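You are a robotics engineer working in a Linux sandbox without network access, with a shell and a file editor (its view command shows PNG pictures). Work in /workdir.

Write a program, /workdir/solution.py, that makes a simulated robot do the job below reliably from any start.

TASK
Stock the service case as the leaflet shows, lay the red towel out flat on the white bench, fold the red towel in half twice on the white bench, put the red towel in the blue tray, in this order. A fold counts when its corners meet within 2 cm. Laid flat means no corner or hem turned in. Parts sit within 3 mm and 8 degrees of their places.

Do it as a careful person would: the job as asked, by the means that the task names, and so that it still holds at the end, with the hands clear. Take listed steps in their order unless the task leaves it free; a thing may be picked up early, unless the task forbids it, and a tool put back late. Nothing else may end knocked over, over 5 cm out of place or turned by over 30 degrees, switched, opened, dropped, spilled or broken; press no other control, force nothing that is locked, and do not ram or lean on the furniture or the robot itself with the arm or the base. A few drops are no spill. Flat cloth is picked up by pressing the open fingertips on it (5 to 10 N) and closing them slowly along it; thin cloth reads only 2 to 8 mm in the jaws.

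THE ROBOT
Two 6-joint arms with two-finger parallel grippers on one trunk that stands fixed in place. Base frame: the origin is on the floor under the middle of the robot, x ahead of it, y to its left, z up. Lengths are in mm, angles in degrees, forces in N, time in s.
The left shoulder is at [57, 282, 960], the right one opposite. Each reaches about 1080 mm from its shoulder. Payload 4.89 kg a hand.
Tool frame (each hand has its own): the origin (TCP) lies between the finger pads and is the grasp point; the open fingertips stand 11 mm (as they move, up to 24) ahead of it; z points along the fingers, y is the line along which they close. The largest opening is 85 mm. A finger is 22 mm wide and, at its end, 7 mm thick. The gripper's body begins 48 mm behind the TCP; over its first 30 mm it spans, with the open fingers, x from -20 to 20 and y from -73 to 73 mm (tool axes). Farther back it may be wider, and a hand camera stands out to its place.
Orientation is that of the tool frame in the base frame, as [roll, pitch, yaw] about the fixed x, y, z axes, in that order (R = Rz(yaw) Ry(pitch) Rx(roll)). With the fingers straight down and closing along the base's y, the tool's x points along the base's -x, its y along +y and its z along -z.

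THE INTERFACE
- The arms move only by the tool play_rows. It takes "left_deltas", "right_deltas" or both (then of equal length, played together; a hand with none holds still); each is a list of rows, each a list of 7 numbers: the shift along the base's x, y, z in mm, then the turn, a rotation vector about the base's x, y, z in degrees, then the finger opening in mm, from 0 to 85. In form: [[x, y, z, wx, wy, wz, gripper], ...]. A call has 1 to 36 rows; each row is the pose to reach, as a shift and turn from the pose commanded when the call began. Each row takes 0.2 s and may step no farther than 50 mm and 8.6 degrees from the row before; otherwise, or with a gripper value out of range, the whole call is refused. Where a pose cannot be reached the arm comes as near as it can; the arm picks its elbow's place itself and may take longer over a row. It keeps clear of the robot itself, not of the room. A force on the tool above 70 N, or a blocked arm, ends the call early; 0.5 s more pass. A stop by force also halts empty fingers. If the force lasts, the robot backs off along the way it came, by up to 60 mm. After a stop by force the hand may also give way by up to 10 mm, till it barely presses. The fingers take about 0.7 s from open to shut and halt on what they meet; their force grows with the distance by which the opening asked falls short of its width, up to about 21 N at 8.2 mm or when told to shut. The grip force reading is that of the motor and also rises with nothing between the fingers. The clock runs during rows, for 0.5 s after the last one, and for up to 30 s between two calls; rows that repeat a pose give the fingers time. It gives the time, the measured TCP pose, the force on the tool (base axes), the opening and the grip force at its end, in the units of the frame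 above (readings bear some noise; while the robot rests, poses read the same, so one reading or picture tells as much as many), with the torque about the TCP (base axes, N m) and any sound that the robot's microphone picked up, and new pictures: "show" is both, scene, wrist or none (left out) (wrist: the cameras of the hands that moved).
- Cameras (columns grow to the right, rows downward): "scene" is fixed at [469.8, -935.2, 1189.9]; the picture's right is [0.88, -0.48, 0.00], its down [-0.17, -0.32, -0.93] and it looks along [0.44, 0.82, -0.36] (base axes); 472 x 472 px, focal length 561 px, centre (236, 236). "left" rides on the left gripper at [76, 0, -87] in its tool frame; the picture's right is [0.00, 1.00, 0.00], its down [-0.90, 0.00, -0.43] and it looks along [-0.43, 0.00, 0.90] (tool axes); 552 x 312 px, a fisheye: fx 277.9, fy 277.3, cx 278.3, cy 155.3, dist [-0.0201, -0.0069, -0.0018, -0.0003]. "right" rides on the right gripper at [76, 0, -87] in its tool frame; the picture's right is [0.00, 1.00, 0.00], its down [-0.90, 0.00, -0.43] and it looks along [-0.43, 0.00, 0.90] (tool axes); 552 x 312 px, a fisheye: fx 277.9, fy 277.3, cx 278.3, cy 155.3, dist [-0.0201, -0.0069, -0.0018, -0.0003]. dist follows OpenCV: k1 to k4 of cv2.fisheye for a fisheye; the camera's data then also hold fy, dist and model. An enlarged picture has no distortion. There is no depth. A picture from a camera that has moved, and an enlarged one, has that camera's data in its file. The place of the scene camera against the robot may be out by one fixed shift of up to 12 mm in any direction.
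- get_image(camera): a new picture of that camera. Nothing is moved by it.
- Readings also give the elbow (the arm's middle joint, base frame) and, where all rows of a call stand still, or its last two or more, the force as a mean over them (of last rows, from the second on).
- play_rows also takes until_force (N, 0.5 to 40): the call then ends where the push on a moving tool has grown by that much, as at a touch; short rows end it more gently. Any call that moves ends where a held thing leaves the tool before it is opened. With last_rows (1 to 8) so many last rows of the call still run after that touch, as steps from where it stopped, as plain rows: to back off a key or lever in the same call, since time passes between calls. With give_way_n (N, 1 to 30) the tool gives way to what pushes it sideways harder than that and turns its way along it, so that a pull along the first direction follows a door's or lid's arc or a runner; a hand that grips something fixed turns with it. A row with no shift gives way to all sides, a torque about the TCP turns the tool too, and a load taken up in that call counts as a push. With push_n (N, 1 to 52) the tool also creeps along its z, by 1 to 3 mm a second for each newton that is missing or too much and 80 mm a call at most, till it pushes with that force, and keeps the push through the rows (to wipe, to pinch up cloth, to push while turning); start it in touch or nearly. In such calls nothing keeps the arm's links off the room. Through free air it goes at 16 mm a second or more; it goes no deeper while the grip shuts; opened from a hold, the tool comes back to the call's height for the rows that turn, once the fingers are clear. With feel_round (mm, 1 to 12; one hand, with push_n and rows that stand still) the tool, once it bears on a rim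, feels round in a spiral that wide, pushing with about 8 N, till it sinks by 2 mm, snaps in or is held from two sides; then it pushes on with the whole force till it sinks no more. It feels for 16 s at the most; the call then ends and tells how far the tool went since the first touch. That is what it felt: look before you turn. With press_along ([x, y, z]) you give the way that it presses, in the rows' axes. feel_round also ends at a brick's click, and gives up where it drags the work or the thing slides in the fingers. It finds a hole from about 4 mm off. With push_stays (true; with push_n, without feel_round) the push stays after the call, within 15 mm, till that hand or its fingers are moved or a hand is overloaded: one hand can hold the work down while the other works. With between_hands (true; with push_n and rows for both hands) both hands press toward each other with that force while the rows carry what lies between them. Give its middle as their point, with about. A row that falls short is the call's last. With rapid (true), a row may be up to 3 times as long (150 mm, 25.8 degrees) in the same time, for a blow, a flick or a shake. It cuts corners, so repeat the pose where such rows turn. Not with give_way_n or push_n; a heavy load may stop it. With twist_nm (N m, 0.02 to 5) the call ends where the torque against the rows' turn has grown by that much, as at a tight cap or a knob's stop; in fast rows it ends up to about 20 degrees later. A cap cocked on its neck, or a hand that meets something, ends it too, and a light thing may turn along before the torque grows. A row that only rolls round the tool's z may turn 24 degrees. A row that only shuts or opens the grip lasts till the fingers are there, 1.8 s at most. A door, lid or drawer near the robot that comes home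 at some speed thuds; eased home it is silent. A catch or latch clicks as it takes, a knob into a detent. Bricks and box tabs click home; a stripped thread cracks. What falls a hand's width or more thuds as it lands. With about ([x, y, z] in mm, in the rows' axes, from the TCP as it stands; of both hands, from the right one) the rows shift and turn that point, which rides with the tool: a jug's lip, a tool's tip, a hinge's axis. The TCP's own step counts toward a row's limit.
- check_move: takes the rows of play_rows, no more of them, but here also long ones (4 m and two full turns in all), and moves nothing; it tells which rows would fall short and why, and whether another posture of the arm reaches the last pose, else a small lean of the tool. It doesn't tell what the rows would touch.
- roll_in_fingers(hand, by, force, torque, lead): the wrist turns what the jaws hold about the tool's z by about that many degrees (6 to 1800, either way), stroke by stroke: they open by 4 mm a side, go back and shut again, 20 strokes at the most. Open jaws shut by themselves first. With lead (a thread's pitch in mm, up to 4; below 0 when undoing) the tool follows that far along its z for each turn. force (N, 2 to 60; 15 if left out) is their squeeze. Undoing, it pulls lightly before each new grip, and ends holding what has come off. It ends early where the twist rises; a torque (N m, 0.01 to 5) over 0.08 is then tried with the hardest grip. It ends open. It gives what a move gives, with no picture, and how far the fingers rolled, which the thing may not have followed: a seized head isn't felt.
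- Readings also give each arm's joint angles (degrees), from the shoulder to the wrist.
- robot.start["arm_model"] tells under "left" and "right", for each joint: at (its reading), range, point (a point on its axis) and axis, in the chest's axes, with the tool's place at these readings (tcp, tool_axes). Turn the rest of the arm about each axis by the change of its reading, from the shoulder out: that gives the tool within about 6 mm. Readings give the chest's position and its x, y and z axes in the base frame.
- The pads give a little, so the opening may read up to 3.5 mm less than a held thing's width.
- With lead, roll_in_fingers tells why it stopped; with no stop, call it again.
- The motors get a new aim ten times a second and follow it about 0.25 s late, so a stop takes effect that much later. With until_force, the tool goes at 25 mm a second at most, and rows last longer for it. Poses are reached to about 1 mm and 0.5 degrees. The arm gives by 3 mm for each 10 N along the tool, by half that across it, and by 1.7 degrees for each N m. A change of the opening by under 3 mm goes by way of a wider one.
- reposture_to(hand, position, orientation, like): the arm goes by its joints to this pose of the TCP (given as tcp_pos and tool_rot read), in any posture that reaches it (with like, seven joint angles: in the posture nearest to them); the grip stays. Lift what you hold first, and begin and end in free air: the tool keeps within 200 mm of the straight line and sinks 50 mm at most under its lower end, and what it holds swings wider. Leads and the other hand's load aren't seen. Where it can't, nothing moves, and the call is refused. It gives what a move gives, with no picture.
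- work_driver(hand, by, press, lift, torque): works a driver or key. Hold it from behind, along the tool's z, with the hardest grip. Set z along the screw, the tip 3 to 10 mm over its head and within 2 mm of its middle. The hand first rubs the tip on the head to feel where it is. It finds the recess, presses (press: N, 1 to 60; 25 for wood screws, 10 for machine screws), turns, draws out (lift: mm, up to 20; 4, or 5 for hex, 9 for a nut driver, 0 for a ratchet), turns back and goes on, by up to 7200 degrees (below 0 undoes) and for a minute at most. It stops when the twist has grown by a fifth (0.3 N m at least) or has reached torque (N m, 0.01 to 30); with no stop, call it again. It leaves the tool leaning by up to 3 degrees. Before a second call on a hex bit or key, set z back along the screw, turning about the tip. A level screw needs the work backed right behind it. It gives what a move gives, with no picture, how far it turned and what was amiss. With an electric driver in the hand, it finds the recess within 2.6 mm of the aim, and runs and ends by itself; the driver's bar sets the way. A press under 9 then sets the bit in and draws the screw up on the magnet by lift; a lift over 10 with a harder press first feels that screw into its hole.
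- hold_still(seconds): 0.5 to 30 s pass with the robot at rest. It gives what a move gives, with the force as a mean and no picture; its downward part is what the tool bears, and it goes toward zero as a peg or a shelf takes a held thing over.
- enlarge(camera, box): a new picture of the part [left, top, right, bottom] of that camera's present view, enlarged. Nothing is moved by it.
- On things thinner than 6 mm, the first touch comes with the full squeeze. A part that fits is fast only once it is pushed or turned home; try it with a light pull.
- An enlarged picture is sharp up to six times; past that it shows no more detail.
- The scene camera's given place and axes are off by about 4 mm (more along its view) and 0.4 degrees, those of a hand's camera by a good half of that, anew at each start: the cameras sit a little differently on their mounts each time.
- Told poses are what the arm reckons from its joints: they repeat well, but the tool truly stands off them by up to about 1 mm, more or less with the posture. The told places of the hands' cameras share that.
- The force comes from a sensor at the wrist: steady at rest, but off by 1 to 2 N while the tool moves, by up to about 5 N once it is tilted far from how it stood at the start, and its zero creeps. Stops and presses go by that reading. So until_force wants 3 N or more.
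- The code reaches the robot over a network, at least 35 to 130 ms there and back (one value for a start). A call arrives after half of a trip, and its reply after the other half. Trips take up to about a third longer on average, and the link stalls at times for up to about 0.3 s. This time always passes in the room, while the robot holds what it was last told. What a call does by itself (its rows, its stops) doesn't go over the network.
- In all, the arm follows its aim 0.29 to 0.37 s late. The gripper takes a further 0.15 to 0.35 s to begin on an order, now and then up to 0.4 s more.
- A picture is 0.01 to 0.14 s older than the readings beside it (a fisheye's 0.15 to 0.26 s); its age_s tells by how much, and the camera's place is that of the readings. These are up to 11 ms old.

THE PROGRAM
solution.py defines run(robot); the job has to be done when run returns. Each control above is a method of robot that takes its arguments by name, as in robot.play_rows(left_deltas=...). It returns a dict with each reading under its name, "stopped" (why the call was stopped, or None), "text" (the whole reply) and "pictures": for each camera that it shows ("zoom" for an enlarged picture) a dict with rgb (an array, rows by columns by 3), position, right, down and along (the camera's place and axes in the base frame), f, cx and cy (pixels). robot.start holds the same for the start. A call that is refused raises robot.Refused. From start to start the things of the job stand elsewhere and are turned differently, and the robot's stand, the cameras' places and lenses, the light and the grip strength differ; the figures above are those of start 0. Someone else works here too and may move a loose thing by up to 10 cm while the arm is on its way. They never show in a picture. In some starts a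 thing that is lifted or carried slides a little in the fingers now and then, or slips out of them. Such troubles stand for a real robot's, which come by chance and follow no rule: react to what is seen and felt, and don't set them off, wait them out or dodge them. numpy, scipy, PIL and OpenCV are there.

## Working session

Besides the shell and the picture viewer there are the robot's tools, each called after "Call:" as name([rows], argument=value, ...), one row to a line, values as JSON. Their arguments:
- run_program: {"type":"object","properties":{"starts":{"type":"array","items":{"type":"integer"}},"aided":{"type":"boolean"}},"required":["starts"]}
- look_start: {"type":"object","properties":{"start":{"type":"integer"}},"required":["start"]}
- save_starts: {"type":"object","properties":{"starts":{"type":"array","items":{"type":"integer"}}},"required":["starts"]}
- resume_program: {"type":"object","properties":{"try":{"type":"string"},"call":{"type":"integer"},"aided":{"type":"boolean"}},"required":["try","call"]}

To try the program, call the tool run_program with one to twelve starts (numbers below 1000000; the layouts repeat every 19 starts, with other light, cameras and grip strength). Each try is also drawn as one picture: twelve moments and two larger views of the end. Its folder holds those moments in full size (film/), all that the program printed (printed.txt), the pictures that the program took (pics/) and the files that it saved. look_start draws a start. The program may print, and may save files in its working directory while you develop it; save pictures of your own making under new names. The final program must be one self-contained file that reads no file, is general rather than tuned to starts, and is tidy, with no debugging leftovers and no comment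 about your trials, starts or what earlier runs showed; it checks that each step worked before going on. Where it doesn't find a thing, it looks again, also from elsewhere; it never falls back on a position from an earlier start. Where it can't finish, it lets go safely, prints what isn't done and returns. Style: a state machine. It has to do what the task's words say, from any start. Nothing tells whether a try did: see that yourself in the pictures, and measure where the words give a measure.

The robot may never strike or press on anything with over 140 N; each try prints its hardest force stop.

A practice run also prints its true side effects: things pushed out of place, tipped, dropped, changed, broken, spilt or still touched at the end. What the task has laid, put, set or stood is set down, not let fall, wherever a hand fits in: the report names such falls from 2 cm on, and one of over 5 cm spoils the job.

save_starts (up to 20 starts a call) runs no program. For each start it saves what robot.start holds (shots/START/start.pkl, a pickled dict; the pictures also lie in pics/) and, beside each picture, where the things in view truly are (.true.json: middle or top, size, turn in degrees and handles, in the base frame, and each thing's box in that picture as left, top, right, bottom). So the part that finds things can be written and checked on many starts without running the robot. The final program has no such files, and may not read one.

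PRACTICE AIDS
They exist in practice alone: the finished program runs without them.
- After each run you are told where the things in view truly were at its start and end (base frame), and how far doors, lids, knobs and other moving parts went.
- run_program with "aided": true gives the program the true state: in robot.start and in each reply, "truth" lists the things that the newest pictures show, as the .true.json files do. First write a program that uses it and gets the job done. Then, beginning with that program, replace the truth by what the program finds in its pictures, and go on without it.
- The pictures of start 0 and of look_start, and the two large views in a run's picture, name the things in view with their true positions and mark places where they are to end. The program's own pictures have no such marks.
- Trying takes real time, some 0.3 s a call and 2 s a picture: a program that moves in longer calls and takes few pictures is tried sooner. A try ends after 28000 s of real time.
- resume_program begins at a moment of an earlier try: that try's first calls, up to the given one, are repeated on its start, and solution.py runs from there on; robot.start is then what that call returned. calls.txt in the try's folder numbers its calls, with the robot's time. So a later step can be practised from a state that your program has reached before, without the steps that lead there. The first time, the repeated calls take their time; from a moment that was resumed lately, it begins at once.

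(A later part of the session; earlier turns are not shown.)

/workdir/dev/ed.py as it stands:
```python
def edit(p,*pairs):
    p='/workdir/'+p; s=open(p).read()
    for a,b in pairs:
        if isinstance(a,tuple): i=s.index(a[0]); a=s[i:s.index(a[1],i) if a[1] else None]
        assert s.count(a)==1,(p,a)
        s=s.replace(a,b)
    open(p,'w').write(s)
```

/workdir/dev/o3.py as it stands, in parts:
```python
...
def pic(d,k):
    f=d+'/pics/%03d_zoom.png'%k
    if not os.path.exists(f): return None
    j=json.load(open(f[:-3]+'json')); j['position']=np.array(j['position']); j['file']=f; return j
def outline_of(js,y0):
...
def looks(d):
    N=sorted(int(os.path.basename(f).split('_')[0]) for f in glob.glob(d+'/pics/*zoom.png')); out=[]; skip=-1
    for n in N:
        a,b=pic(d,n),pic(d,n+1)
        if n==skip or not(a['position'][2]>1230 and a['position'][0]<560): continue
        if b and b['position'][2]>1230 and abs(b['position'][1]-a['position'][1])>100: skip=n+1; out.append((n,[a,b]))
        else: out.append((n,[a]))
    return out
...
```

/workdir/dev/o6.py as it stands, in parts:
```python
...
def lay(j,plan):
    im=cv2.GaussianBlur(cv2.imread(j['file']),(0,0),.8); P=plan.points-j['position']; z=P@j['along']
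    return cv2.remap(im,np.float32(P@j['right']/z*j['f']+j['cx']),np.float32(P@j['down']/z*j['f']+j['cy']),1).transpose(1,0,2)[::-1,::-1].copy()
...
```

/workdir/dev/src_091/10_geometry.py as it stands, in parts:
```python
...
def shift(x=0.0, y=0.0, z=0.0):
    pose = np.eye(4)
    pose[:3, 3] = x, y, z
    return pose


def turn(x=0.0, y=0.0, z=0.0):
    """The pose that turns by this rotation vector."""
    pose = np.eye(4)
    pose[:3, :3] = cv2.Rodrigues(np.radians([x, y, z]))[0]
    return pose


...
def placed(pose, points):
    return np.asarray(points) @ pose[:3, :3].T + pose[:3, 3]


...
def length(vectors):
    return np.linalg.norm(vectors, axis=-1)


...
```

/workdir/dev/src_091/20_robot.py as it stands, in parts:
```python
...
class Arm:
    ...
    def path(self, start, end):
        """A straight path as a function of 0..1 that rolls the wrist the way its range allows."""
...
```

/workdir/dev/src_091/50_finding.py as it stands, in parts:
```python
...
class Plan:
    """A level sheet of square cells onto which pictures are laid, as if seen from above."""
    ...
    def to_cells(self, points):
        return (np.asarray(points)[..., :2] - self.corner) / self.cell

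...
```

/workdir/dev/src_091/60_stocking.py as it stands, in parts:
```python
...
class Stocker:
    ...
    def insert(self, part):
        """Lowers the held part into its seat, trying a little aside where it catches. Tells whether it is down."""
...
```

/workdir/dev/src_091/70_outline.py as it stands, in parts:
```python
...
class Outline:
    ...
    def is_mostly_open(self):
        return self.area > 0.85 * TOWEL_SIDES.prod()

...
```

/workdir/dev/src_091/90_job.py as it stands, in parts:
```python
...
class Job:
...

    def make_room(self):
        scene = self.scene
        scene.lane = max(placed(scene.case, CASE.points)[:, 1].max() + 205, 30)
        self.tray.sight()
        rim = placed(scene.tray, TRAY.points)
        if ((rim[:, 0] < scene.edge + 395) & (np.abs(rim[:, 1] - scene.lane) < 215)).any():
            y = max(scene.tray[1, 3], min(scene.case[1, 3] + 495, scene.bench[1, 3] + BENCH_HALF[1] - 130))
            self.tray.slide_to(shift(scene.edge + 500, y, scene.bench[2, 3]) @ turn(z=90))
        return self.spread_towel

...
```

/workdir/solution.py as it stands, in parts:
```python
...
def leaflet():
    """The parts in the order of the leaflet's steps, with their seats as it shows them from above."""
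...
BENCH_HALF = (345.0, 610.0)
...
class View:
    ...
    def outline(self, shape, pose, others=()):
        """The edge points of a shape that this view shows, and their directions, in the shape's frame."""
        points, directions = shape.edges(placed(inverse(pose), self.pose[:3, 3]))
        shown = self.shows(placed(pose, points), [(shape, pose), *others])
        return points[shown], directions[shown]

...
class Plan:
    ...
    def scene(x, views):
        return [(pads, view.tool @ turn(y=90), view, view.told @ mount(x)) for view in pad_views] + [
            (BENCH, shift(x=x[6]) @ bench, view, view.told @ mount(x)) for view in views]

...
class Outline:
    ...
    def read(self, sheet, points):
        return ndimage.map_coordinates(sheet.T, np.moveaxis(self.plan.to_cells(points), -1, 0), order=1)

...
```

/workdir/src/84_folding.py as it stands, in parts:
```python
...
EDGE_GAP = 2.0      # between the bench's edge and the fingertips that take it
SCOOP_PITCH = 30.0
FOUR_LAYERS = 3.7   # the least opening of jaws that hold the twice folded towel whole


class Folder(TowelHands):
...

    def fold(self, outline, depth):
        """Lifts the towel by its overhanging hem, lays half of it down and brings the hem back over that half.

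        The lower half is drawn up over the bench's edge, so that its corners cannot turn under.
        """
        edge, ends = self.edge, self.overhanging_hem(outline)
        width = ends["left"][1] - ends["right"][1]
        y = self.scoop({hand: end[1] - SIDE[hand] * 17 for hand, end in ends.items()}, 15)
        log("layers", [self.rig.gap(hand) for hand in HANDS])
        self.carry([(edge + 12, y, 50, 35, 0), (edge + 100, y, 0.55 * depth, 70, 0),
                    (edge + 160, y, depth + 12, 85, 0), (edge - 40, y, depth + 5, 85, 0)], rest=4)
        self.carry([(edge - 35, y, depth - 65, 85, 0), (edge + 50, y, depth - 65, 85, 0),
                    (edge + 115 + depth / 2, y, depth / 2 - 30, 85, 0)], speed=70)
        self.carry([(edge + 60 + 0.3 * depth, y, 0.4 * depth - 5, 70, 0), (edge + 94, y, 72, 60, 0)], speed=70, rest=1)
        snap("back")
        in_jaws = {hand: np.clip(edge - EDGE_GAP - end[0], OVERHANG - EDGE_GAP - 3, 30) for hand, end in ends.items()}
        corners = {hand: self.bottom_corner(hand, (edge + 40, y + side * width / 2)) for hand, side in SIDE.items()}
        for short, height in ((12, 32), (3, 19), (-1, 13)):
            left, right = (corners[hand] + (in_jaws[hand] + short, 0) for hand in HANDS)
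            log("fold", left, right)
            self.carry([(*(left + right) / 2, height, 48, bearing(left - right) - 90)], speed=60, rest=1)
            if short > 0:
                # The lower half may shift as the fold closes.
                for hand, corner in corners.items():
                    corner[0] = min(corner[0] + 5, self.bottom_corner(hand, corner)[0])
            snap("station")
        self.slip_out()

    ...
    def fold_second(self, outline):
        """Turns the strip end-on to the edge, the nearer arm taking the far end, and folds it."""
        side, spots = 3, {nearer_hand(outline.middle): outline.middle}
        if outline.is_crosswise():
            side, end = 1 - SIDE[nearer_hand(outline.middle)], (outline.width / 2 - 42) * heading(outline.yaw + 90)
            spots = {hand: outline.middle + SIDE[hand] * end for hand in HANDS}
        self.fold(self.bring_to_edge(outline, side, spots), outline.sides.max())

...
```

View /workdir/v/m.png

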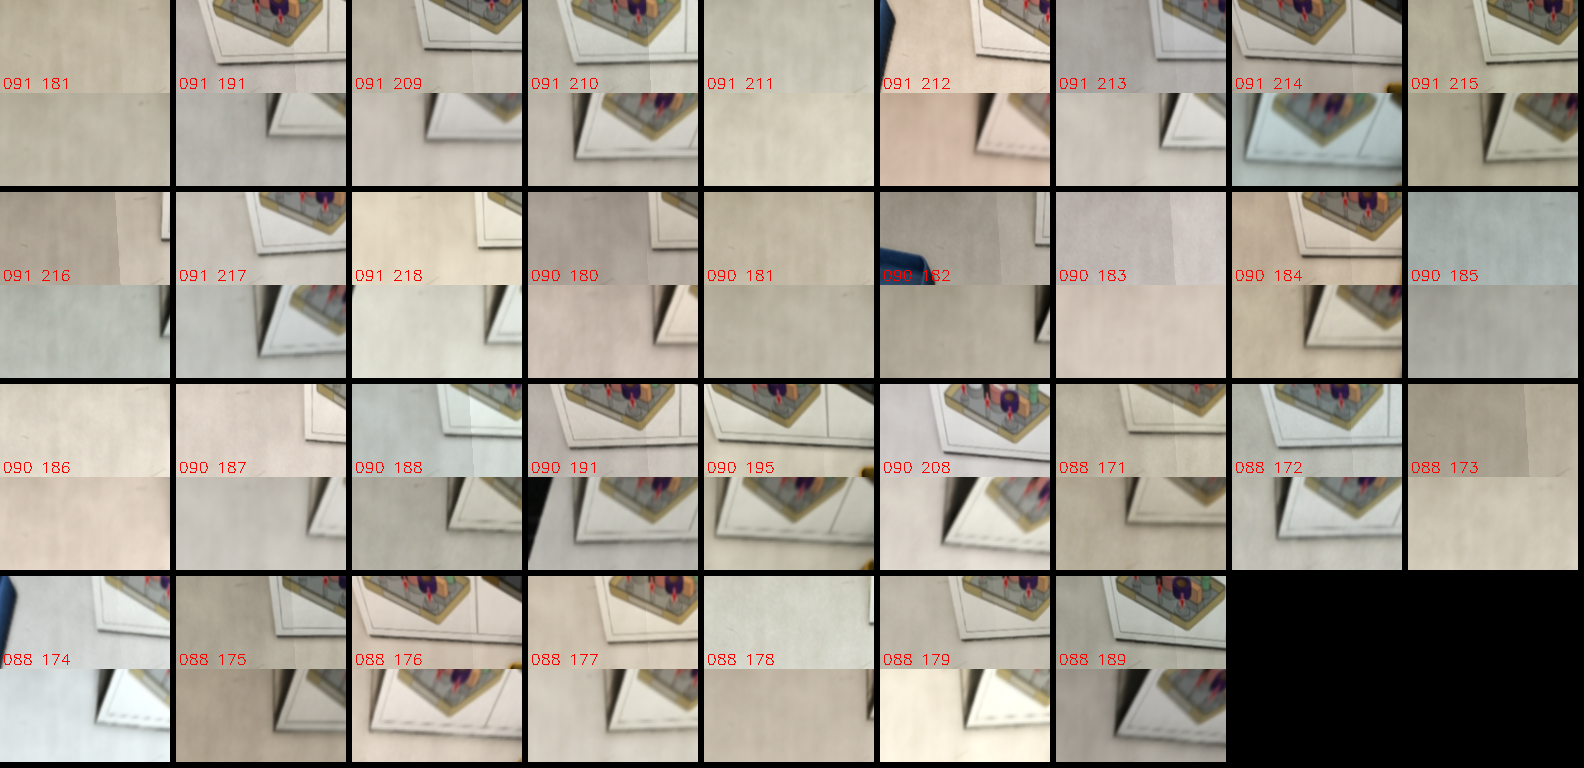

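View /workdir/v/a.png

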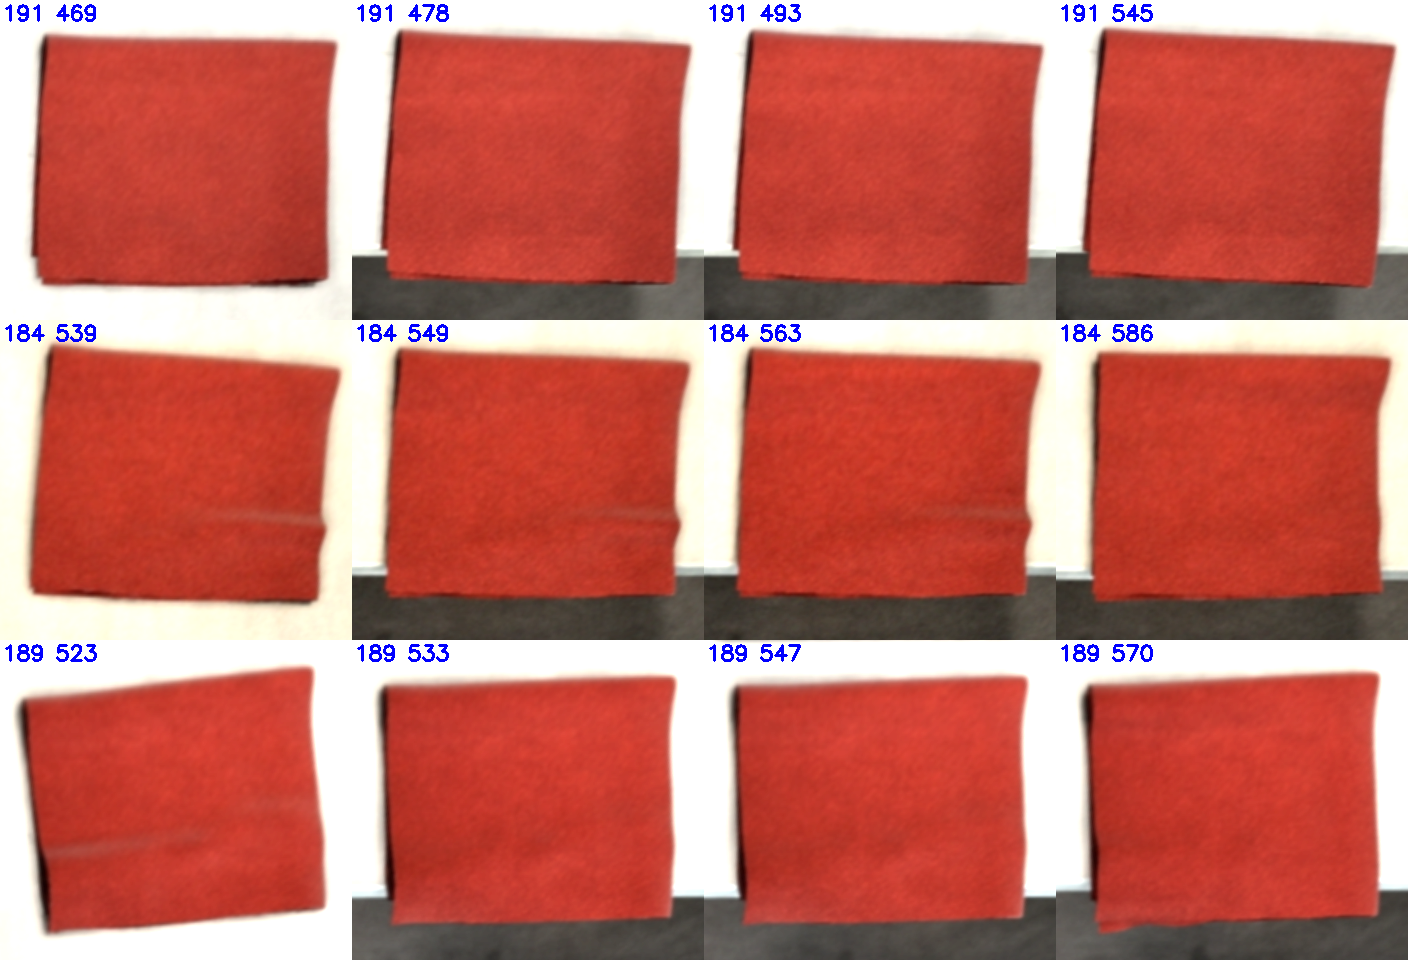

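```bash
cd /workdir; python3 - <<'E'
exec(open('dev/ed.py').read())
edit('src/90_job.py',
('''    def make_room(self):
''','''    def make_room(self):
        """If the tray is in the towel's way, slides it to the far left, clear of the case and the leaflet."""
'''),
('''            y = max(scene.tray[1, 3], min(scene.case[1, 3] + 495, scene.bench[1, 3] + BENCH_HALF[1] - 130))
''','''            least, most = scene.bench[1, 3] + np.array([250, BENCH_HALF[1] - 130])
            y = max(scene.tray[1, 3], np.clip(scene.case[1, 3] + 495, least, most))
'''))
edit('src/84_folding.py',
('''SCOOP_PITCH = 30.0
''','''SCOOP_PITCH = 30.0
CREEP = 3.0         # how far the upper hem of the second fold moves on when its slack is drawn out
'''),
('def fold(self, outline, depth):','def fold(self, outline, depth, creep=0.0):'),
('(in_jaws[hand] + short, 0)','(in_jaws[hand] + short + creep, 0)'),
('spots), outline.sides.max())','spots), outline.sides.max(), CREEP)'))
E
grep -n "CREEP" src/*.py | cut -c1-80; python3 dev/final.py; python3 dev/names.py solution.py | grep -v ^unused; cp solution.py dev/final_v7.py; cp -r src dev/src_092; diff dev/final_v6.py solution.py
```

```text
src/84_folding.py:6:CREEP = 3.0         # how far the upper hem of the second fo
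src/84_folding.py:136:        self.fold(self.bring_to_edge(outline, side, spots)
2338 lines; longest 125
once __post_init__
1868a1869
> CREEP = 3.0         # how far the upper hem of the second fold moves on when its slack is drawn out
1934c1935
<     def fold(self, outline, depth):
---
>     def fold(self, outline, depth, creep=0.0):
1950c1951
<             left, right = (corners[hand] + (in_jaws[hand] + short, 0) for hand in HANDS)
---
>             left, right = (corners[hand] + (in_jaws[hand] + short + creep, 0) for hand in HANDS)
1991c1992
<         self.fold(self.bring_to_edge(outline, side, spots), outline.sides.max())
---
>         self.fold(self.bring_to_edge(outline, side, spots), outline.sides.max(), CREEP)
2197a2199
>         """If the tray is in the towel's way, slides it to the far left, clear of the case and the leaflet."""
2203c2205,2206
<             y = max(scene.tray[1, 3], min(scene.case[1, 3] + 495, scene.bench[1, 3] + BENCH_HALF[1] - 130))
---
>             least, most = scene.bench[1, 3] + np.array([250, BENCH_HALF[1] - 130])
>             y = max(scene.tray[1, 3], np.clip(scene.case[1, 3] + 495, least, most))
```

Call:
run_program(starts=[219,220,221,222,223,224,225,226,227,229,231,237])

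```text
start 219: the program ran to its end; ended at 1088 s after 547 calls; force stops 0; side effects: none; picture: runs/092_start219/film.png
truly, at the start (base frame, mm): service case middle [878.0, -457.0, 756.0], turned -15.0 degrees; belt carton middle [663.0, -156.0, 775.0], turned -17.0 degrees; rod oil bottle middle [748.0, -247.0, 778.0], turned 64.0 degrees; swab tube middle [804.0, -201.0, 781.0], turned -86.0 degrees; spare feed motor middle [643.0, -261.0, 769.0], turned -118.0 degrees; grease pot middle [762.0, -144.0, 758.0], turned -87.0 degrees; fuse carton middle [934.0, -203.0, 760.0], turned 6.0 degrees; flanged idler middle [892.0, -121.0, 749.0], turned 37.0 degrees; idler spring middle [687.0, -416.0, 761.0], turned 125.0 degrees; small tape roll middle [672.0, -343.0, 749.0], turned -76.0 degrees; red towel middle [755.0, 332.0, 760.0], its own corners [[727.0, 345.0, 741.0], [709.0, 214.0, 741.0], [752.0, 252.0, 777.0], [826.0, 439.0, 741.0]], 30% lying open; white bench top [945.0, -50.0, 740.0], turned -90.0 degrees; blue tray top [1102.0, 252.0, 744.0], turned -58.0 degrees; spring stand middle [655.0, -475.0, 749.0], turned 0.0 degrees
truly, at the end (base frame, mm): service case middle [878.0, -457.0, 756.0], turned -15.0 degrees; belt carton middle [828.0, -395.0, 780.0], turned -15.0 degrees; rod oil bottle middle [890.0, -411.0, 783.0], turned 48.0 degrees; swab tube middle [952.0, -428.0, 786.0], turned -112.0 degrees; spare feed motor middle [816.0, -441.0, 774.0], turned -55.0 degrees; grease pot middle [877.0, -456.0, 763.0], turned 166.0 degrees; fuse carton middle [940.0, -473.0, 765.0], turned -14.0 degrees; flanged idler middle [804.0, -487.0, 766.0], turned -45.0 degrees; idler spring middle [866.0, -502.0, 766.0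], turned 77.0 degrees; small tape roll middle [928.0, -519.0, 766.0], turned -138.0 degrees; red towel middle [1097.0, 247.0, 748.0], its own corners [[992.0, 283.0, 753.0], [993.0, 282.0, 749.0], [993.0, 279.0, 748.0], [994.0, 284.0, 745.0]], 27% lying open; white bench top [945.0, -50.0, 740.0], turned -90.0 degrees; blue tray top [1104.0, 249.0, 744.0], turned -58.0 degrees; spring stand middle [655.0, -475.0, 749.0], turned 0.0 degrees
The job is done.

start 220: the program ran to its end; ended at 862 s after 464 calls; force stops 0; side effects: none; picture: runs/092_start220/film.png
truly, at the start (base frame, mm): service case middle [928.0, -350.0, 756.0], turned -67.0 degrees; belt carton middle [689.0, -427.0, 775.0], turned -10.0 degrees; rod oil bottle middle [862.0, -645.0, 778.0], turned -120.0 degrees; swab tube middle [783.0, -355.0, 781.0], turned -78.0 degrees; spare feed motor middle [690.0, -362.0, 769.0], turned 6.0 degrees; grease pot middle [675.0, -258.0, 758.0], turned -176.0 degrees; fuse carton middle [963.0, -558.0, 760.0], turned 84.0 degrees; flanged idler middle [829.0, -556.0, 749.0], turned -10.0 degrees; idler spring middle [727.0, -179.0, 761.0], turned -46.0 degrees; small tape roll middle [753.0, -543.0, 749.0], turned 121.0 degrees; red towel middle [722.0, 265.0, 760.0], its own corners [[701.0, 274.0, 741.0], [651.0, 168.0, 742.0], [713.0, 186.0, 763.0], [831.0, 377.0, 741.0]], 28% lying open; white bench top [945.0, -100.0, 740.0], turned -90.0 degrees; blue tray top [973.0, 114.0, 744.0], turned -101.0 degrees; spring stand middle [655.0, -525.0, 749.0], turned 0.0 degrees
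truly, at the end (base frame, mm): service case middle [928.0, -350.0, 756.0], turned -67.0 degrees; belt carton middle [947.0, -272.0, 780.0], turned -67.0 degrees; rod oil bottle middle [971.0, -332.0, 783.0], turned -101.0 degrees; swab tube middle [995.0, -391.0, 786.0], turned -79.0 degrees; spare feed motor middle [903.0, -291.0, 774.0], turned 20.0 degrees; grease pot middle [927.0, -350.0, 763.0], turned 113.0 degrees; fuse carton middle [953.0, -410.0, 765.0], turned 113.0 degrees; flanged idler middle [860.0, -309.0, 766.0], turned 7.0 degrees; idler spring middle [884.0, -368.0, 766.0], turned -63.0 degrees; small tape roll middle [909.0, -428.0, 766.0], turned 147.0 degrees; red towel middle [966.0, 116.0, 747.0], its own corners [[914.0, 213.0, 751.0], [913.0, 215.0, 747.0], [911.0, 209.0, 746.0], [914.0, 214.0, 745.0]], 26% lying open; white bench top [945.0, -100.0, 740.0], turned -90.0 degrees; blue tray top [973.0, 114.0, 744.0], turned -100.0 degrees; spring stand middle [655.0, -525.0, 749.0], turned 0.0 degrees
The job is done.

start 221: the program ran to its end; ended at 2122 s after 976 calls; force stops 0; side effects: none; picture: runs/092_start221/film.png
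truly, at the start (base frame, mm): service case middle [957.0, -478.0, 756.0], turned -85.0 degrees; belt carton middle [924.0, -320.0, 775.0], turned -69.0 degrees; rod oil bottle middle [809.0, -532.0, 778.0], turned -21.0 degrees; swab tube middle [815.0, -240.0, 781.0], turned -80.0 degrees; spare feed motor middle [919.0, -624.0, 769.0], turned 142.0 degrees; grease pot middle [800.0, -446.0, 758.0], turned 163.0 degrees; fuse carton middle [796.0, -189.0, 760.0], turned 20.0 degrees; flanged idler middle [653.0, -220.0, 749.0], turned 30.0 degrees; idler spring middle [645.0, -370.0, 761.0], turned 107.0 degrees; small tape roll middle [709.0, -404.0, 749.0], turned -169.0 degrees; red towel middle [746.0, 271.0, 759.0], its own corners [[718.0, 309.0, 742.0], [683.0, 166.0, 741.0], [751.0, 178.0, 763.0], [823.0, 382.0, 741.0]], 28% lying open; white bench top [945.0, -100.0, 740.0], turned -90.0 degrees; blue tray top [1062.0, 197.0, 744.0], turned -109.0 degrees; spring stand middle [655.0, -525.0, 749.0], turned 0.0 degrees
truly, at the end (base frame, mm): service case middle [957.0, -478.0, 756.0], turned -85.0 degrees; belt carton middle [998.0, -409.0, 780.0], turned -86.0 degrees; rod oil bottle middle [1003.0, -473.0, 783.0], turned -29.0 degrees; swab tube middle [1008.0, -537.0, 786.0], turned -100.0 degrees; spare feed motor middle [952.0, -413.0, 774.0], turned 153.0 degrees; grease pot middle [956.0, -477.0, 763.0], turned 95.0 degrees; fuse carton middle [962.0, -541.0, 765.0], turned 94.0 degrees; flanged idler middle [904.0, -417.0, 766.0], turned 28.0 degrees; idler spring middle [909.0, -481.0, 766.0], turned 112.0 degrees; small tape roll middle [915.0, -545.0, 766.0], turned -176.0 degrees; red towel middle [1054.0, 204.0, 748.0], its own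 corners [[1016.0, 309.0, 751.0], [1016.0, 306.0, 753.0], [1015.0, 308.0, 745.0], [1009.0, 301.0, 752.0]], 26% lying open; white bench top [945.0, -100.0, 740.0], turned -90.0 degrees; blue tray top [1060.0, 199.0, 744.0], turned -109.0 degrees; spring stand middle [655.0, -525.0, 749.0], turned 0.0 degrees
take_far_corner: the pinch caught too little cloth
The job is done.

start 222: the program ran to its end; ended at 834 s after 461 calls; force stops 0; side effects: none; picture: runs/092_start222/film.png
truly, at the start (base frame, mm): service case middle [938.0, -231.0, 756.0], turned 175.0 degrees; belt carton middle [738.0, -261.0, 775.0], turned 21.0 degrees; rod oil bottle middle [747.0, -359.0, 778.0], turned 102.0 degrees; swab tube middle [785.0, -204.0, 781.0], turned -109.0 degrees; spare feed motor middle [772.0, -409.0, 769.0], turned 79.0 degrees; grease pot middle [704.0, -170.0, 758.0], turned 46.0 degrees; fuse carton middle [659.0, -233.0, 760.0], turned -47.0 degrees; flanged idler middle [774.0, -150.0, 749.0], turned -97.0 degrees; idler spring middle [877.0, -410.0, 761.0], turned 27.0 degrees; small tape roll middle [885.0, -16.0, 749.0], turned 82.0 degrees; red towel middle [761.0, 425.0, 759.0], its own corners [[731.0, 444.0, 741.0], [691.0, 308.0, 744.0], [769.0, 327.0, 755.0], [871.0, 511.0, 741.0]], 28% lying open; white bench top [945.0, 50.0, 740.0], turned -90.0 degrees; blue tray top [1051.0, 384.0, 744.0], turned -76.0 degrees; spring stand middle [655.0, -375.0, 749.0], turned 0.0 degrees
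truly, at the end (base frame, mm): service case middle [938.0, -231.0, 756.0], turned 175.0 degrees; belt carton middle [997.0, -284.0, 780.0], turned -5.0 degrees; rod oil bottle middle [934.0, -278.0, 783.0], turned 105.0 degrees; swab tube middle [869.0, -273.0, 786.0], turned -129.0 degrees; spare feed motor middle [1002.0, -237.0, 774.0], turned 40.0 degrees; grease pot middle [938.0, -231.0, 763.0], turned -5.0 degrees; fuse carton middle [874.0, -225.0, 765.0], turned -5.0 degrees; flanged idler middle [1006.0, -190.0, 766.0], turned -149.0 degrees; idler spring middle [942.0, -185.0, 766.0], turned 70.0 degrees; small tape roll middle [878.0, -178.0, 766.0], turned 162.0 degrees; red towel middle [1042.0, 385.0, 748.0], its own corners [[954.0, 451.0, 750.0], [951.0, 448.0, 748.0], [954.0, 446.0, 747.0], [951.0, 450.0, 745.0]], 27% lying open; white bench top [945.0, 50.0, 740.0], turned -90.0 degrees; blue tray top [1050.0, 385.0, 744.0], turned -75.0 degrees; spring stand middle [655.0, -375.0, 749.0], turned 0.0 degrees
The job is done.

start 223: the program ran to its end; ended at 814 s after 451 calls; force stops 0; side effects: none; picture: runs/092_start223/film.png
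truly, at the start (base frame, mm): service case middle [929.0, -284.0, 756.0], turned -91.0 degrees; belt carton middle [803.0, -151.0, 775.0], turned -15.0 degrees; rod oil bottle middle [789.0, -206.0, 778.0], turned 101.0 degrees; swab tube middle [737.0, -308.0, 781.0], turned -105.0 degrees; spare feed motor middle [702.0, -564.0, 769.0], turned 155.0 degrees; grease pot middle [875.0, -438.0, 758.0], turned -4.0 degrees; fuse carton middle [676.0, -395.0, 760.0], turned 117.0 degrees; flanged idler middle [676.0, -248.0, 749.0], turned -27.0 degrees; idler spring middle [782.0, -299.0, 761.0], turned -39.0 degrees; small tape roll middle [934.0, -508.0, 749.0], turned 74.0 degrees; red towel middle [739.0, 311.0, 759.0], its own corners [[713.0, 345.0, 741.0], [654.0, 223.0, 742.0], [705.0, 237.0, 770.0], [871.0, 393.0, 743.0]], 29% lying open; white bench top [945.0, -50.0, 740.0], turned -90.0 degrees; blue tray top [1068.0, 282.0, 744.0], turned -109.0 degrees; spring stand middle [655.0, -475.0, 749.0], turned 0.0 degrees
truly, at the end (base frame, mm): service case middle [929.0, -284.0, 756.0], turned -91.0 degrees; belt carton middle [976.0, -220.0, 780.0], turned -91.0 degrees; rod oil bottle middle [976.0, -284.0, 783.0], turned 47.0 degrees; swab tube middle [976.0, -348.0, 786.0], turned -106.0 degrees; spare feed motor middle [930.0, -220.0, 774.0], turned -179.0 degrees; grease pot middle [929.0, -284.0, 763.0], turned 89.0 degrees; fuse carton middle [928.0, -348.0, 765.0], turned 89.0 degrees; flanged idler middle [883.0, -220.0, 766.0], turned -24.0 degrees; idler spring middle [882.0, -284.0, 766.0], turned -46.0 degrees; small tape roll middle [882.0, -348.0, 766.0], turned 76.0 degrees; red towel middle [1062.0, 287.0, 748.0], its own corners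 [[1021.0, 385.0, 747.0], [1024.0, 391.0, 745.0], [1024.0, 392.0, 749.0], [1021.0, 391.0, 748.0]], 27% lying open; white bench top [945.0, -50.0, 740.0], turned -90.0 degrees; blue tray top [1067.0, 283.0, 744.0], turned -108.0 degrees; spring stand middle [655.0, -475.0, 749.0], turned 0.0 degrees
The job is done.

start 224: the program ran to its end; ended at 1585 s after 764 calls; force stops 0; side effects: none; picture: runs/092_start224/film.png
truly, at the start (base frame, mm): service case middle [936.0, -394.0, 756.0], turned -74.0 degrees; belt carton middle [713.0, -537.0, 775.0], turned -42.0 degrees; rod oil bottle middle [884.0, -598.0, 778.0], turned -21.0 degrees; swab tube middle [675.0, -182.0, 781.0], turned -125.0 degrees; spare feed motor middle [706.0, -409.0, 769.0], turned 94.0 degrees; grease pot middle [865.0, -114.0, 758.0], turned 122.0 degrees; fuse carton middle [774.0, -367.0, 760.0], turned 157.0 degrees; flanged idler middle [643.0, -251.0, 749.0], turned 111.0 degrees; idler spring middle [786.0, -463.0, 761.0], turned 88.0 degrees; small tape roll middle [782.0, -235.0, 749.0], turned 49.0 degrees; red towel middle [740.0, 305.0, 761.0], its own corners [[712.0, 347.0, 742.0], [677.0, 198.0, 742.0], [728.0, 224.0, 777.0], [815.0, 407.0, 741.0]], 29% lying open; white bench top [945.0, -50.0, 740.0], turned -90.0 degrees; blue tray top [1011.0, 193.0, 744.0], turned -83.0 degrees; spring stand middle [655.0, -475.0, 749.0], turned 0.0 degrees
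truly, at the end (base frame, mm): service case middle [936.0, -394.0, 756.0], turned -74.0 degrees; belt carton middle [964.0, -320.0, 780.0], turned -74.0 degrees; rod oil bottle middle [981.0, -380.0, 783.0], turned -9.0 degrees; swab tube middle [1000.0, -443.0, 786.0], turned -142.0 degrees; spare feed motor middle [919.0, -333.0, 774.0], turned 101.0 degrees; grease pot middle [936.0, -394.0, 763.0], turned 106.0 degrees; fuse carton middle [954.0, -456.0, 765.0], turned 106.0 degrees; flanged idler middle [874.0, -346.0, 766.0], turned 100.0 degrees; idler spring middle [891.0, -406.0, 766.0], turned 95.0 degrees; small tape roll middle [909.0, -469.0, 766.0], turned 41.0 degrees; red towel middle [1001.0, 194.0, 748.0], its own corners [[921.0, 267.0, 755.0], [925.0, 272.0, 754.0], [919.0, 270.0, 745.0], [920.0, 271.0, 749.0]], 26% lying open; white bench top [945.0, -50.0, 740.0], turned -90.0 degrees; blue tray top [1009.0, 192.0, 744.0], turned -83.0 degrees; spring stand middle [655.0, -475.0, 749.0], turned 0.0 degrees
The job is done.

start 225: the program ran to its end; ended at 857 s after 494 calls; force stops 0; side effects: none; picture: runs/092_start225/film.png
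truly, at the start (base frame, mm): service case middle [923.0, -286.0, 756.0], turned -83.0 degrees; belt carton middle [708.0, -219.0, 775.0], turned 175.0 degrees; rod oil bottle middle [791.0, -100.0, 778.0], turned -31.0 degrees; swab tube middle [786.0, -208.0, 781.0], turned -82.0 degrees; spare feed motor middle [716.0, -395.0, 769.0], turned 15.0 degrees; grease pot middle [626.0, -232.0, 758.0], turned -100.0 degrees; fuse carton middle [689.0, -34.0, 760.0], turned 87.0 degrees; flanged idler middle [745.0, -332.0, 749.0], turned -168.0 degrees; idler spring middle [679.0, -319.0, 761.0], turned 150.0 degrees; small tape roll middle [676.0, -469.0, 749.0], turned -177.0 degrees; red towel middle [728.0, 368.0, 759.0], its own corners [[705.0, 397.0, 741.0], [667.0, 264.0, 741.0], [725.0, 264.0, 766.0], [825.0, 468.0, 741.0]], 29% lying open; white bench top [945.0, 50.0, 740.0], turned -90.0 degrees; blue tray top [1088.0, 272.0, 744.0], turned -67.0 degrees; spring stand middle [655.0, -375.0, 749.0], turned 0.0 degrees
truly, at the end (base frame, mm): service case middle [923.0, -286.0, 756.0], turned -83.0 degrees; belt carton middle [961.0, -217.0, 780.0], turned 97.0 degrees; rod oil bottle middle [969.0, -281.0, 783.0], turned -73.0 degrees; swab tube middle [978.0, -344.0, 786.0], turned -96.0 degrees; spare feed motor middle [916.0, -222.0, 774.0], turned 25.0 degrees; grease pot middle [923.0, -286.0, 763.0], turned -83.0 degrees; fuse carton middle [930.0, -350.0, 765.0], turned 97.0 degrees; flanged idler middle [869.0, -229.0, 766.0], turned -157.0 degrees; idler spring middle [877.0, -292.0, 766.0], turned 138.0 degrees; small tape roll middle [884.0, -356.0, 766.0], turned -170.0 degrees; red towel middle [1084.0, 271.0, 747.0], its own corners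 [[985.0, 316.0, 747.0], [983.0, 319.0, 745.0], [984.0, 316.0, 755.0], [982.0, 316.0, 748.0]], 27% lying open; white bench top [945.0, 50.0, 740.0], turned -90.0 degrees; blue tray top [1091.0, 270.0, 744.0], turned -66.0 degrees; spring stand middle [655.0, -375.0, 749.0], turned 0.0 degrees
The job is done.

start 226: the program ran to its end; ended at 992 s after 588 calls; force stops 0; side effects: none; picture: runs/092_start226/film.png
truly, at the start (base frame, mm): service case middle [955.0, -374.0, 756.0], turned -101.0 degrees; belt carton middle [786.0, -503.0, 775.0], turned -17.0 degrees; rod oil bottle middle [762.0, -413.0, 778.0], turned -63.0 degrees; swab tube middle [793.0, -68.0, 781.0], turned -91.0 degrees; spare feed motor middle [669.0, -207.0, 769.0], turned 44.0 degrees; grease pot middle [793.0, -266.0, 758.0], turned 50.0 degrees; fuse carton middle [693.0, -465.0, 760.0], turned 85.0 degrees; flanged idler middle [643.0, -20.0, 749.0], turned -179.0 degrees; idler spring middle [723.0, -325.0, 761.0], turned -132.0 degrees; small tape roll middle [882.0, -148.0, 749.0], turned -46.0 degrees; red towel middle [723.0, 400.0, 761.0], its own corners [[694.0, 444.0, 741.0], [657.0, 298.0, 741.0], [725.0, 301.0, 761.0], [804.0, 511.0, 741.0]], 27% lying open; white bench top [945.0, 50.0, 740.0], turned -90.0 degrees; blue tray top [1040.0, 411.0, 744.0], turned -105.0 degrees; spring stand middle [655.0, -375.0, 749.0], turned 0.0 degrees
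truly, at the end (base frame, mm): service case middle [955.0, -374.0, 756.0], turned -101.0 degrees; belt carton middle [1013.0, -320.0, 780.0], turned 80.0 degrees; rod oil bottle middle [1002.0, -383.0, 783.0], turned -82.0 degrees; swab tube middle [990.0, -446.0, 786.0], turned -124.0 degrees; spare feed motor middle [967.0, -311.0, 774.0], turned 48.0 degrees; grease pot middle [955.0, -374.0, 763.0], turned 79.0 degrees; fuse carton middle [943.0, -437.0, 765.0], turned 80.0 degrees; flanged idler middle [922.0, -303.0, 766.0], turned 143.0 degrees; idler spring middle [909.0, -365.0, 766.0], turned -134.0 degrees; small tape roll middle [896.0, -428.0, 766.0], turned -81.0 degrees; red towel middle [1038.0, 416.0, 748.0], its own corners [[994.0, 516.0, 747.0], [994.0, 517.0, 745.0], [994.0, 518.0, 753.0], [990.0, 517.0, 748.0]], 26% lying open; white bench top [945.0, 50.0, 740.0], turned -90.0 degrees; blue tray top [1044.0, 411.0, 744.0], turned -105.0 degrees; spring stand middle [655.0, -375.0, 749.0], turned 0.0 degrees
take_part: stopped in row 4 (right hand): the held thing left the tool; the commanded pose is now the measured one
take_part: the spare feed motor is not in the fingers
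The job is done.

start 227: the program ran to its end; ended at 887 s after 493 calls; force stops 0; side effects: none; picture: runs/092_start227/film.png
truly, at the start (base frame, mm): service case middle [896.0, -84.0, 756.0], turned 91.0 degrees; belt carton middle [864.0, -272.0, 775.0], turned -15.0 degrees; rod oil bottle middle [962.0, -305.0, 778.0], turned -171.0 degrees; swab tube middle [769.0, -190.0, 781.0], turned -91.0 degrees; spare feed motor middle [775.0, -353.0, 769.0], turned 47.0 degrees; grease pot middle [771.0, -136.0, 758.0], turned -134.0 degrees; fuse carton middle [763.0, -261.0, 760.0], turned -62.0 degrees; flanged idler middle [652.0, -115.0, 749.0], turned 36.0 degrees; idler spring middle [670.0, -16.0, 761.0], turned 138.0 degrees; small tape roll middle [691.0, -220.0, 749.0], turned -59.0 degrees; red towel middle [749.0, 323.0, 762.0], its own corners [[725.0, 361.0, 741.0], [669.0, 236.0, 741.0], [712.0, 235.0, 773.0], [846.0, 418.0, 741.0]], 27% lying open; white bench top [945.0, 50.0, 740.0], turned -90.0 degrees; blue tray top [1003.0, 287.0, 744.0], turned -76.0 degrees; spring stand middle [655.0, -375.0, 749.0], turned 0.0 degrees
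truly, at the end (base frame, mm): service case middle [896.0, -84.0, 756.0], turned 91.0 degrees; belt carton middle [850.0, -149.0, 780.0], turned 91.0 degrees; rod oil bottle middle [849.0, -86.0, 783.0], turned -137.0 degrees; swab tube middle [847.0, -22.0, 786.0], turned -122.0 degrees; spare feed motor middle [897.0, -148.0, 774.0], turned 72.0 degrees; grease pot middle [895.0, -84.0, 763.0], turned -89.0 degrees; fuse carton middle [895.0, -20.0, 765.0], turned -89.0 degrees; flanged idler middle [944.0, -147.0, 766.0], turned 23.0 degrees; idler spring middle [942.0, -83.0, 766.0], turned 132.0 degrees; small tape roll middle [941.0, -19.0, 766.0], turned -49.0 degrees; red towel middle [1002.0, 289.0, 748.0], its own corners [[913.0, 353.0, 748.0], [908.0, 355.0, 745.0], [919.0, 359.0, 747.0], [919.0, 359.0, 745.0]], 27% lying open; white bench top [945.0, 50.0, 740.0], turned -90.0 degrees; blue tray top [1005.0, 287.0, 744.0], turned -76.0 degrees; spring stand middle [655.0, -375.0, 749.0], turned 0.0 degrees
The job is done.

start 229: the program ran to its end; ended at 937 s after 505 calls; force stops 0; side effects: none; picture: runs/092_start229/film.png
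truly, at the start (base frame, mm): service case middle [914.0, -401.0, 756.0], turned 98.0 degrees; belt carton middle [660.0, -487.0, 775.0], turned -102.0 degrees; rod oil bottle middle [696.0, -93.0, 778.0], turned 159.0 degrees; swab tube middle [813.0, -169.0, 781.0], turned -68.0 degrees; spare feed motor middle [883.0, -123.0, 769.0], turned -146.0 degrees; grease pot middle [774.0, -358.0, 758.0], turned -99.0 degrees; fuse carton middle [648.0, -161.0, 760.0], turned 15.0 degrees; flanged idler middle [754.0, -468.0, 749.0], turned -153.0 degrees; idler spring middle [725.0, -166.0, 761.0], turned 46.0 degrees; small tape roll middle [713.0, -272.0, 749.0], turned 177.0 degrees; red towel middle [751.0, 323.0, 760.0], its own corners [[713.0, 338.0, 741.0], [693.0, 201.0, 742.0], [776.0, 234.0, 776.0], [816.0, 439.0, 741.0]], 34% lying open; white bench top [945.0, 50.0, 740.0], turned -90.0 degrees; blue tray top [1107.0, 302.0, 744.0], turned -85.0 degrees; spring stand middle [655.0, -375.0, 749.0], turned 0.0 degrees
truly, at the end (base frame, mm): service case middle [914.0, -401.0, 756.0], turned 98.0 degrees; belt carton middle [876.0, -472.0, 780.0], turned -82.0 degrees; rod oil bottle middle [867.0, -408.0, 783.0], turned 123.0 degrees; swab tube middle [857.0, -345.0, 786.0], turned -89.0 degrees; spare feed motor middle [923.0, -465.0, 774.0], turned -165.0 degrees; grease pot middle [914.0, -401.0, 763.0], turned -82.0 degrees; fuse carton middle [904.0, -338.0, 765.0], turned 99.0 degrees; flanged idler middle [969.0, -458.0, 766.0], turned -141.0 degrees; idler spring middle [960.0, -395.0, 766.0], turned 37.0 degrees; small tape roll middle [952.0, -331.0, 766.0], turned -138.0 degrees; red towel middle [1098.0, 304.0, 748.0], its own corners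 [[1024.0, 380.0, 753.0], [1017.0, 377.0, 752.0], [1020.0, 383.0, 749.0], [1019.0, 383.0, 748.0]], 27% lying open; white bench top [945.0, 50.0, 740.0], turned -90.0 degrees; blue tray top [1106.0, 300.0, 744.0], turned -85.0 degrees; spring stand middle [655.0, -375.0, 749.0], turned 0.0 degrees
take_far_corner: the pinch caught too little cloth
The job is done.

start 231: the program ran to its end; ended at 838 s after 490 calls; force stops 0; side effects: none; picture: runs/092_start231/film.png
truly, at the start (base frame, mm): service case middle [913.0, -366.0, 756.0], turned -88.0 degrees; belt carton middle [662.0, -255.0, 775.0], turned -160.0 degrees; rod oil bottle middle [759.0, -505.0, 778.0], turned -152.0 degrees; swab tube middle [774.0, -167.0, 781.0], turned -131.0 degrees; spare feed motor middle [687.0, -145.0, 769.0], turned 1.0 degrees; grease pot middle [765.0, -386.0, 758.0], turned -159.0 degrees; fuse carton middle [858.0, -544.0, 760.0], turned -18.0 degrees; flanged idler middle [640.0, -134.0, 749.0], turned 87.0 degrees; idler spring middle [771.0, -453.0, 761.0], turned -4.0 degrees; small tape roll middle [689.0, -341.0, 749.0], turned -131.0 degrees; red towel middle [745.0, 343.0, 759.0], its own corners [[707.0, 375.0, 741.0], [697.0, 231.0, 741.0], [747.0, 250.0, 771.0], [821.0, 461.0, 741.0]], 30% lying open; white bench top [945.0, -50.0, 740.0], turned -90.0 degrees; blue tray top [1066.0, 171.0, 744.0], turned -103.0 degrees; spring stand middle [655.0, -475.0, 749.0], turned 0.0 degrees
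truly, at the end (base frame, mm): service case middle [913.0, -366.0, 756.0], turned -88.0 degrees; belt carton middle [958.0, -300.0, 780.0], turned -88.0 degrees; rod oil bottle middle [960.0, -365.0, 783.0], turned -166.0 degrees; swab tube middle [962.0, -429.0, 786.0], turned -147.0 degrees; spare feed motor middle [912.0, -301.0, 774.0], turned -7.0 degrees; grease pot middle [913.0, -366.0, 763.0], turned -89.0 degrees; fuse carton middle [915.0, -430.0, 765.0], turned -89.0 degrees; flanged idler middle [865.0, -303.0, 766.0], turned 73.0 degrees; idler spring middle [866.0, -367.0, 766.0], turned 15.0 degrees; small tape roll middle [868.0, -431.0, 766.0], turned -138.0 degrees; red towel middle [1059.0, 174.0, 747.0], its own corners [[1008.0, 271.0, 747.0], [1008.0, 273.0, 745.0], [1011.0, 273.0, 752.0], [1008.0, 273.0, 748.0]], 26% lying open; white bench top [945.0, -50.0, 740.0], turned -90.0 degrees; blue tray top [1067.0, 169.0, 744.0], turned -102.0 degrees; spring stand middle [655.0, -475.0, 749.0], turned 0.0 degrees
survey: not found: idler spring
The job is done.

start 237: the program ran to its end; ended at 898 s after 502 calls; force stops 0; side effects: none; picture: runs/092_start237/film.png
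truly, at the start (base frame, mm): service case middle [943.0, -306.0, 756.0], turned -176.0 degrees; belt carton middle [771.0, -352.0, 775.0], turned 62.0 degrees; rod oil bottle middle [727.0, -432.0, 778.0], turned 155.0 degrees; swab tube middle [797.0, -77.0, 781.0], turned -86.0 degrees; spare feed motor middle [841.0, -148.0, 769.0], turned 9.0 degrees; grease pot middle [895.0, -75.0, 758.0], turned -32.0 degrees; fuse carton middle [898.0, -449.0, 760.0], turned 147.0 degrees; flanged idler middle [713.0, -326.0, 749.0], turned -35.0 degrees; idler spring middle [763.0, -257.0, 761.0], turned 126.0 degrees; small tape roll middle [725.0, -167.0, 749.0], turned 172.0 degrees; red towel middle [756.0, 342.0, 759.0], its own corners [[718.0, 364.0, 741.0], [703.0, 218.0, 751.0], [777.0, 236.0, 753.0], [855.0, 437.0, 741.0]], 31% lying open; white bench top [945.0, 50.0, 740.0], turned -90.0 degrees; blue tray top [1051.0, 266.0, 744.0], turned -107.0 degrees; spring stand middle [655.0, -375.0, 749.0], turned 0.0 degrees
truly, at the end (base frame, mm): service case middle [943.0, -306.0, 756.0], turned -176.0 degrees; belt carton middle [1010.0, -348.0, 780.0], turned 4.0 degrees; rod oil bottle middle [946.0, -353.0, 783.0], turned 156.0 degrees; swab tube middle [882.0, -357.0, 786.0], turned -106.0 degrees; spare feed motor middle [1007.0, -301.0, 774.0], turned -48.0 degrees; grease pot middle [944.0, -306.0, 763.0], turned -177.0 degrees; fuse carton middle [880.0, -310.0, 765.0], turned 4.0 degrees; flanged idler middle [1005.0, -255.0, 766.0], turned -78.0 degrees; idler spring middle [940.0, -259.0, 766.0], turned 81.0 degrees; small tape roll middle [877.0, -263.0, 766.0], turned 55.0 degrees; red towel middle [1046.0, 271.0, 748.0], its own corners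 [[997.0, 369.0, 748.0], [1000.0, 372.0, 745.0], [1003.0, 372.0, 754.0], [1003.0, 371.0, 749.0]], 27% lying open; white bench top [945.0, 50.0, 740.0], turned -90.0 degrees; blue tray top [1053.0, 265.0, 744.0], turned -106.0 degrees; spring stand middle [655.0, -375.0, 749.0], turned 0.0 degrees
The job is done.
```

```bash
cd /workdir; python3 dev/o3.py 092; python3 - <<'E'
import sys; sys.path.insert(0,'dev')
from o6 import *
ims=[]
for d in sorted(glob.glob('/workdir/runs/092*')):
    best=None; L=[x for x in looks(d) if len(x[1])==2]
    for n,js in L:
        O=outline_of(js,js[0]['position'][1]-190)
        if O.is_mostly_open() and O.points[:,0].min()>592: best=n,O
    n,O=best; im=np.uint8(np.clip(O.im*170/np.median(O.im[...,2][O.depth>5]),0,255)).transpose(1,0,2)[::-1,::-1]; q=O.plan.to_cells(O.middle)
    im=cv2.resize(cv2.getRectSubPix(np.ascontiguousarray(im),(360,400),(599-q[1],499-q[0])),(252,280),interpolation=cv2.INTER_AREA); cv2.putText(im,'%s %d'%(d[-3:],n),(70,140),0,.7,(255,255,255),2)
    plan=Plan(np.array([1090,-120,742.]),np.array([60,189]),742.,1.5)
    js=[j for j in (pic(d,n) for n in range(15,30)) if j and j['position'][0]>760 and abs(j['position'][1]+130)<20]
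    a=np.max([lay(j,plan) for j in js],0); e=np.max([lay(j,plan) for j in L[-1][1]],0)
    ims.append(np.pad(np.vstack([im,a,e]),((0,6),(0,6),(0,0))))
cv2.imwrite('v/m.png',np.vstack([np.hstack(ims[i:i+6]) for i in (0,6)]))
R={219:(878,-457,-15,828,-395,890,-411,952,-428,816,-441,877,-456,940,-473,804,-487,866,-502,928,-519),
220:(928,-350,-67,947,-272,971,-332,995,-391,903,-291,927,-350,953,-410,860,-309,884,-368,909,-428),
221:(957,-478,-85,998,-409,1003,-473,1008,-537,952,-413,956,-477,962,-541,904,-417,909,-481,915,-545),
222:(938,-231,175,997,-284,934,-278,869,-273,1002,-237,938,-231,874,-225,1006,-190,942,-185,878,-178),
223:(929,-284,-91,976,-220,976,-284,976,-348,930,-220,929,-284,928,-348,883,-220,882,-284,882,-348),
224:(936,-394,-74,964,-320,981,-380,1000,-443,919,-333,936,-394,954,-456,874,-346,891,-406,909,-469),
225:(923,-286,-83,961,-217,969,-281,978,-344,916,-222,923,-286,930,-350,869,-229,877,-292,884,-356),
226:(955,-374,-101,1013,-320,1002,-383,990,-446,967,-311,955,-374,943,-437,922,-303,909,-365,896,-428),
227:(896,-84,91,850,-149,849,-86,847,-22,897,-148,895,-84,895,-20,944,-147,942,-83,941,-19),
229:(914,-401,98,876,-472,867,-408,857,-345,923,-465,914,-401,904,-338,969,-458,960,-395,952,-331),
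231:(913,-366,-88,958,-300,960,-365,962,-429,912,-301,913,-366,915,-430,865,-303,866,-367,868,-431),
237:(943,-306,-176,1010,-348,946,-353,882,-357,1007,-301,944,-306,880,-310,1005,-255,940,-259,877,-263)}
S=np.array([(x,y,0) for y in (47,0,-47) for x in (-64,0,64)])
print({k:round(float(length(placed(shift(*r[:2])@turn(z=r[2]),S)[:,:2]-np.reshape(r[3:],(9,2))).max()),1) for k,r in R.items()})
E
```

```text
092_start219:  (27) (27)....... 457Cx15 e 476C=4 486L=3 489L=3 e (50) (51) (26) (26) (26)
092_start220:  (23) (24).. 379Lx18 e 401L=5 e (50) (50) (26) (26) (26)
092_start221:  (26) (26)......... 466Lx35 e 488Lx18 497Cx18 500Cx18 510Lx23 513Lx23 e 534Lx18 544Cx19 547Cx19 556Lx25 559Lx23 e 580Lx20 590Cx20 593Cx20 e 612Cx21 621Lx20 624Lx21 e 645Lx19 654Cx22 657Cx21 660Cx22.. (81) (81).. 761Lx25 770Cx18 773Cx18 e 792Cx18 801Lx17 804Lx17 e 825Lx17 834Cx19 837Cx19 847Lx16 850Lx17 e 870Lx17 879Cx19 882Cx19 e 901Cx16 910Lx14 913Lx14 e 934Lx15 e (52) (52) (26) (26) (26)
092_start222:  (25) (25).. 375Lx10 e 397L=2 e (52) (51) (26) (26) (26)
092_start223:  (26) (26).. 365Lx10 e 387L=2 e (50) (50) (25) (25) (25)
092_start224:  (26) (27)........... (72) (72)... 575Cx6 e 594Cx4 604Lx8 607Lx8 616Cx6 619Cx6 e 638Cx6 647Lx4 650Lx5 660Cx6 663Cx5 e 682C=4 691Lx16 694Lx16 e 715L=6 e (51) (51) (25) (25) (25)
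092_start225:  (26) (26)... 408Lx20 e 429L~10 e (50) (51) (25) (26) (26)
092_start226:  (21) (20).. 502Lx6 e 524L=2 e (47) (48) (23) (24) (24)
092_start227:  (24) (24)... 397Cx18 e 417C=7 427L=8 430L=8 e (51) (51) (26) (26) (26)
092_start229:  (31) (31).... 376Lx18 e 398L~9 408C=6 411C=6 e 430C=6 440L=5 443L=5 e (52) (51) (26) (26) (26)
092_start231:  (25) (23).. 401Lx3 e 423L=2 e (49) (48) (24) (24) (24)
092_start237:  (28) (29)... 416Lx19 e 438L=8 e (49) (50) (25) (25) (25)
{219: 1.4, 220: 1.3, 221: 1.6, 222: 1.4, 223: 1.4, 224: 1.3, 225: 1.0, 226: 1.2, 227: 1.5, 229: 1.8, 231: 1.6, 237: 1.5}
```

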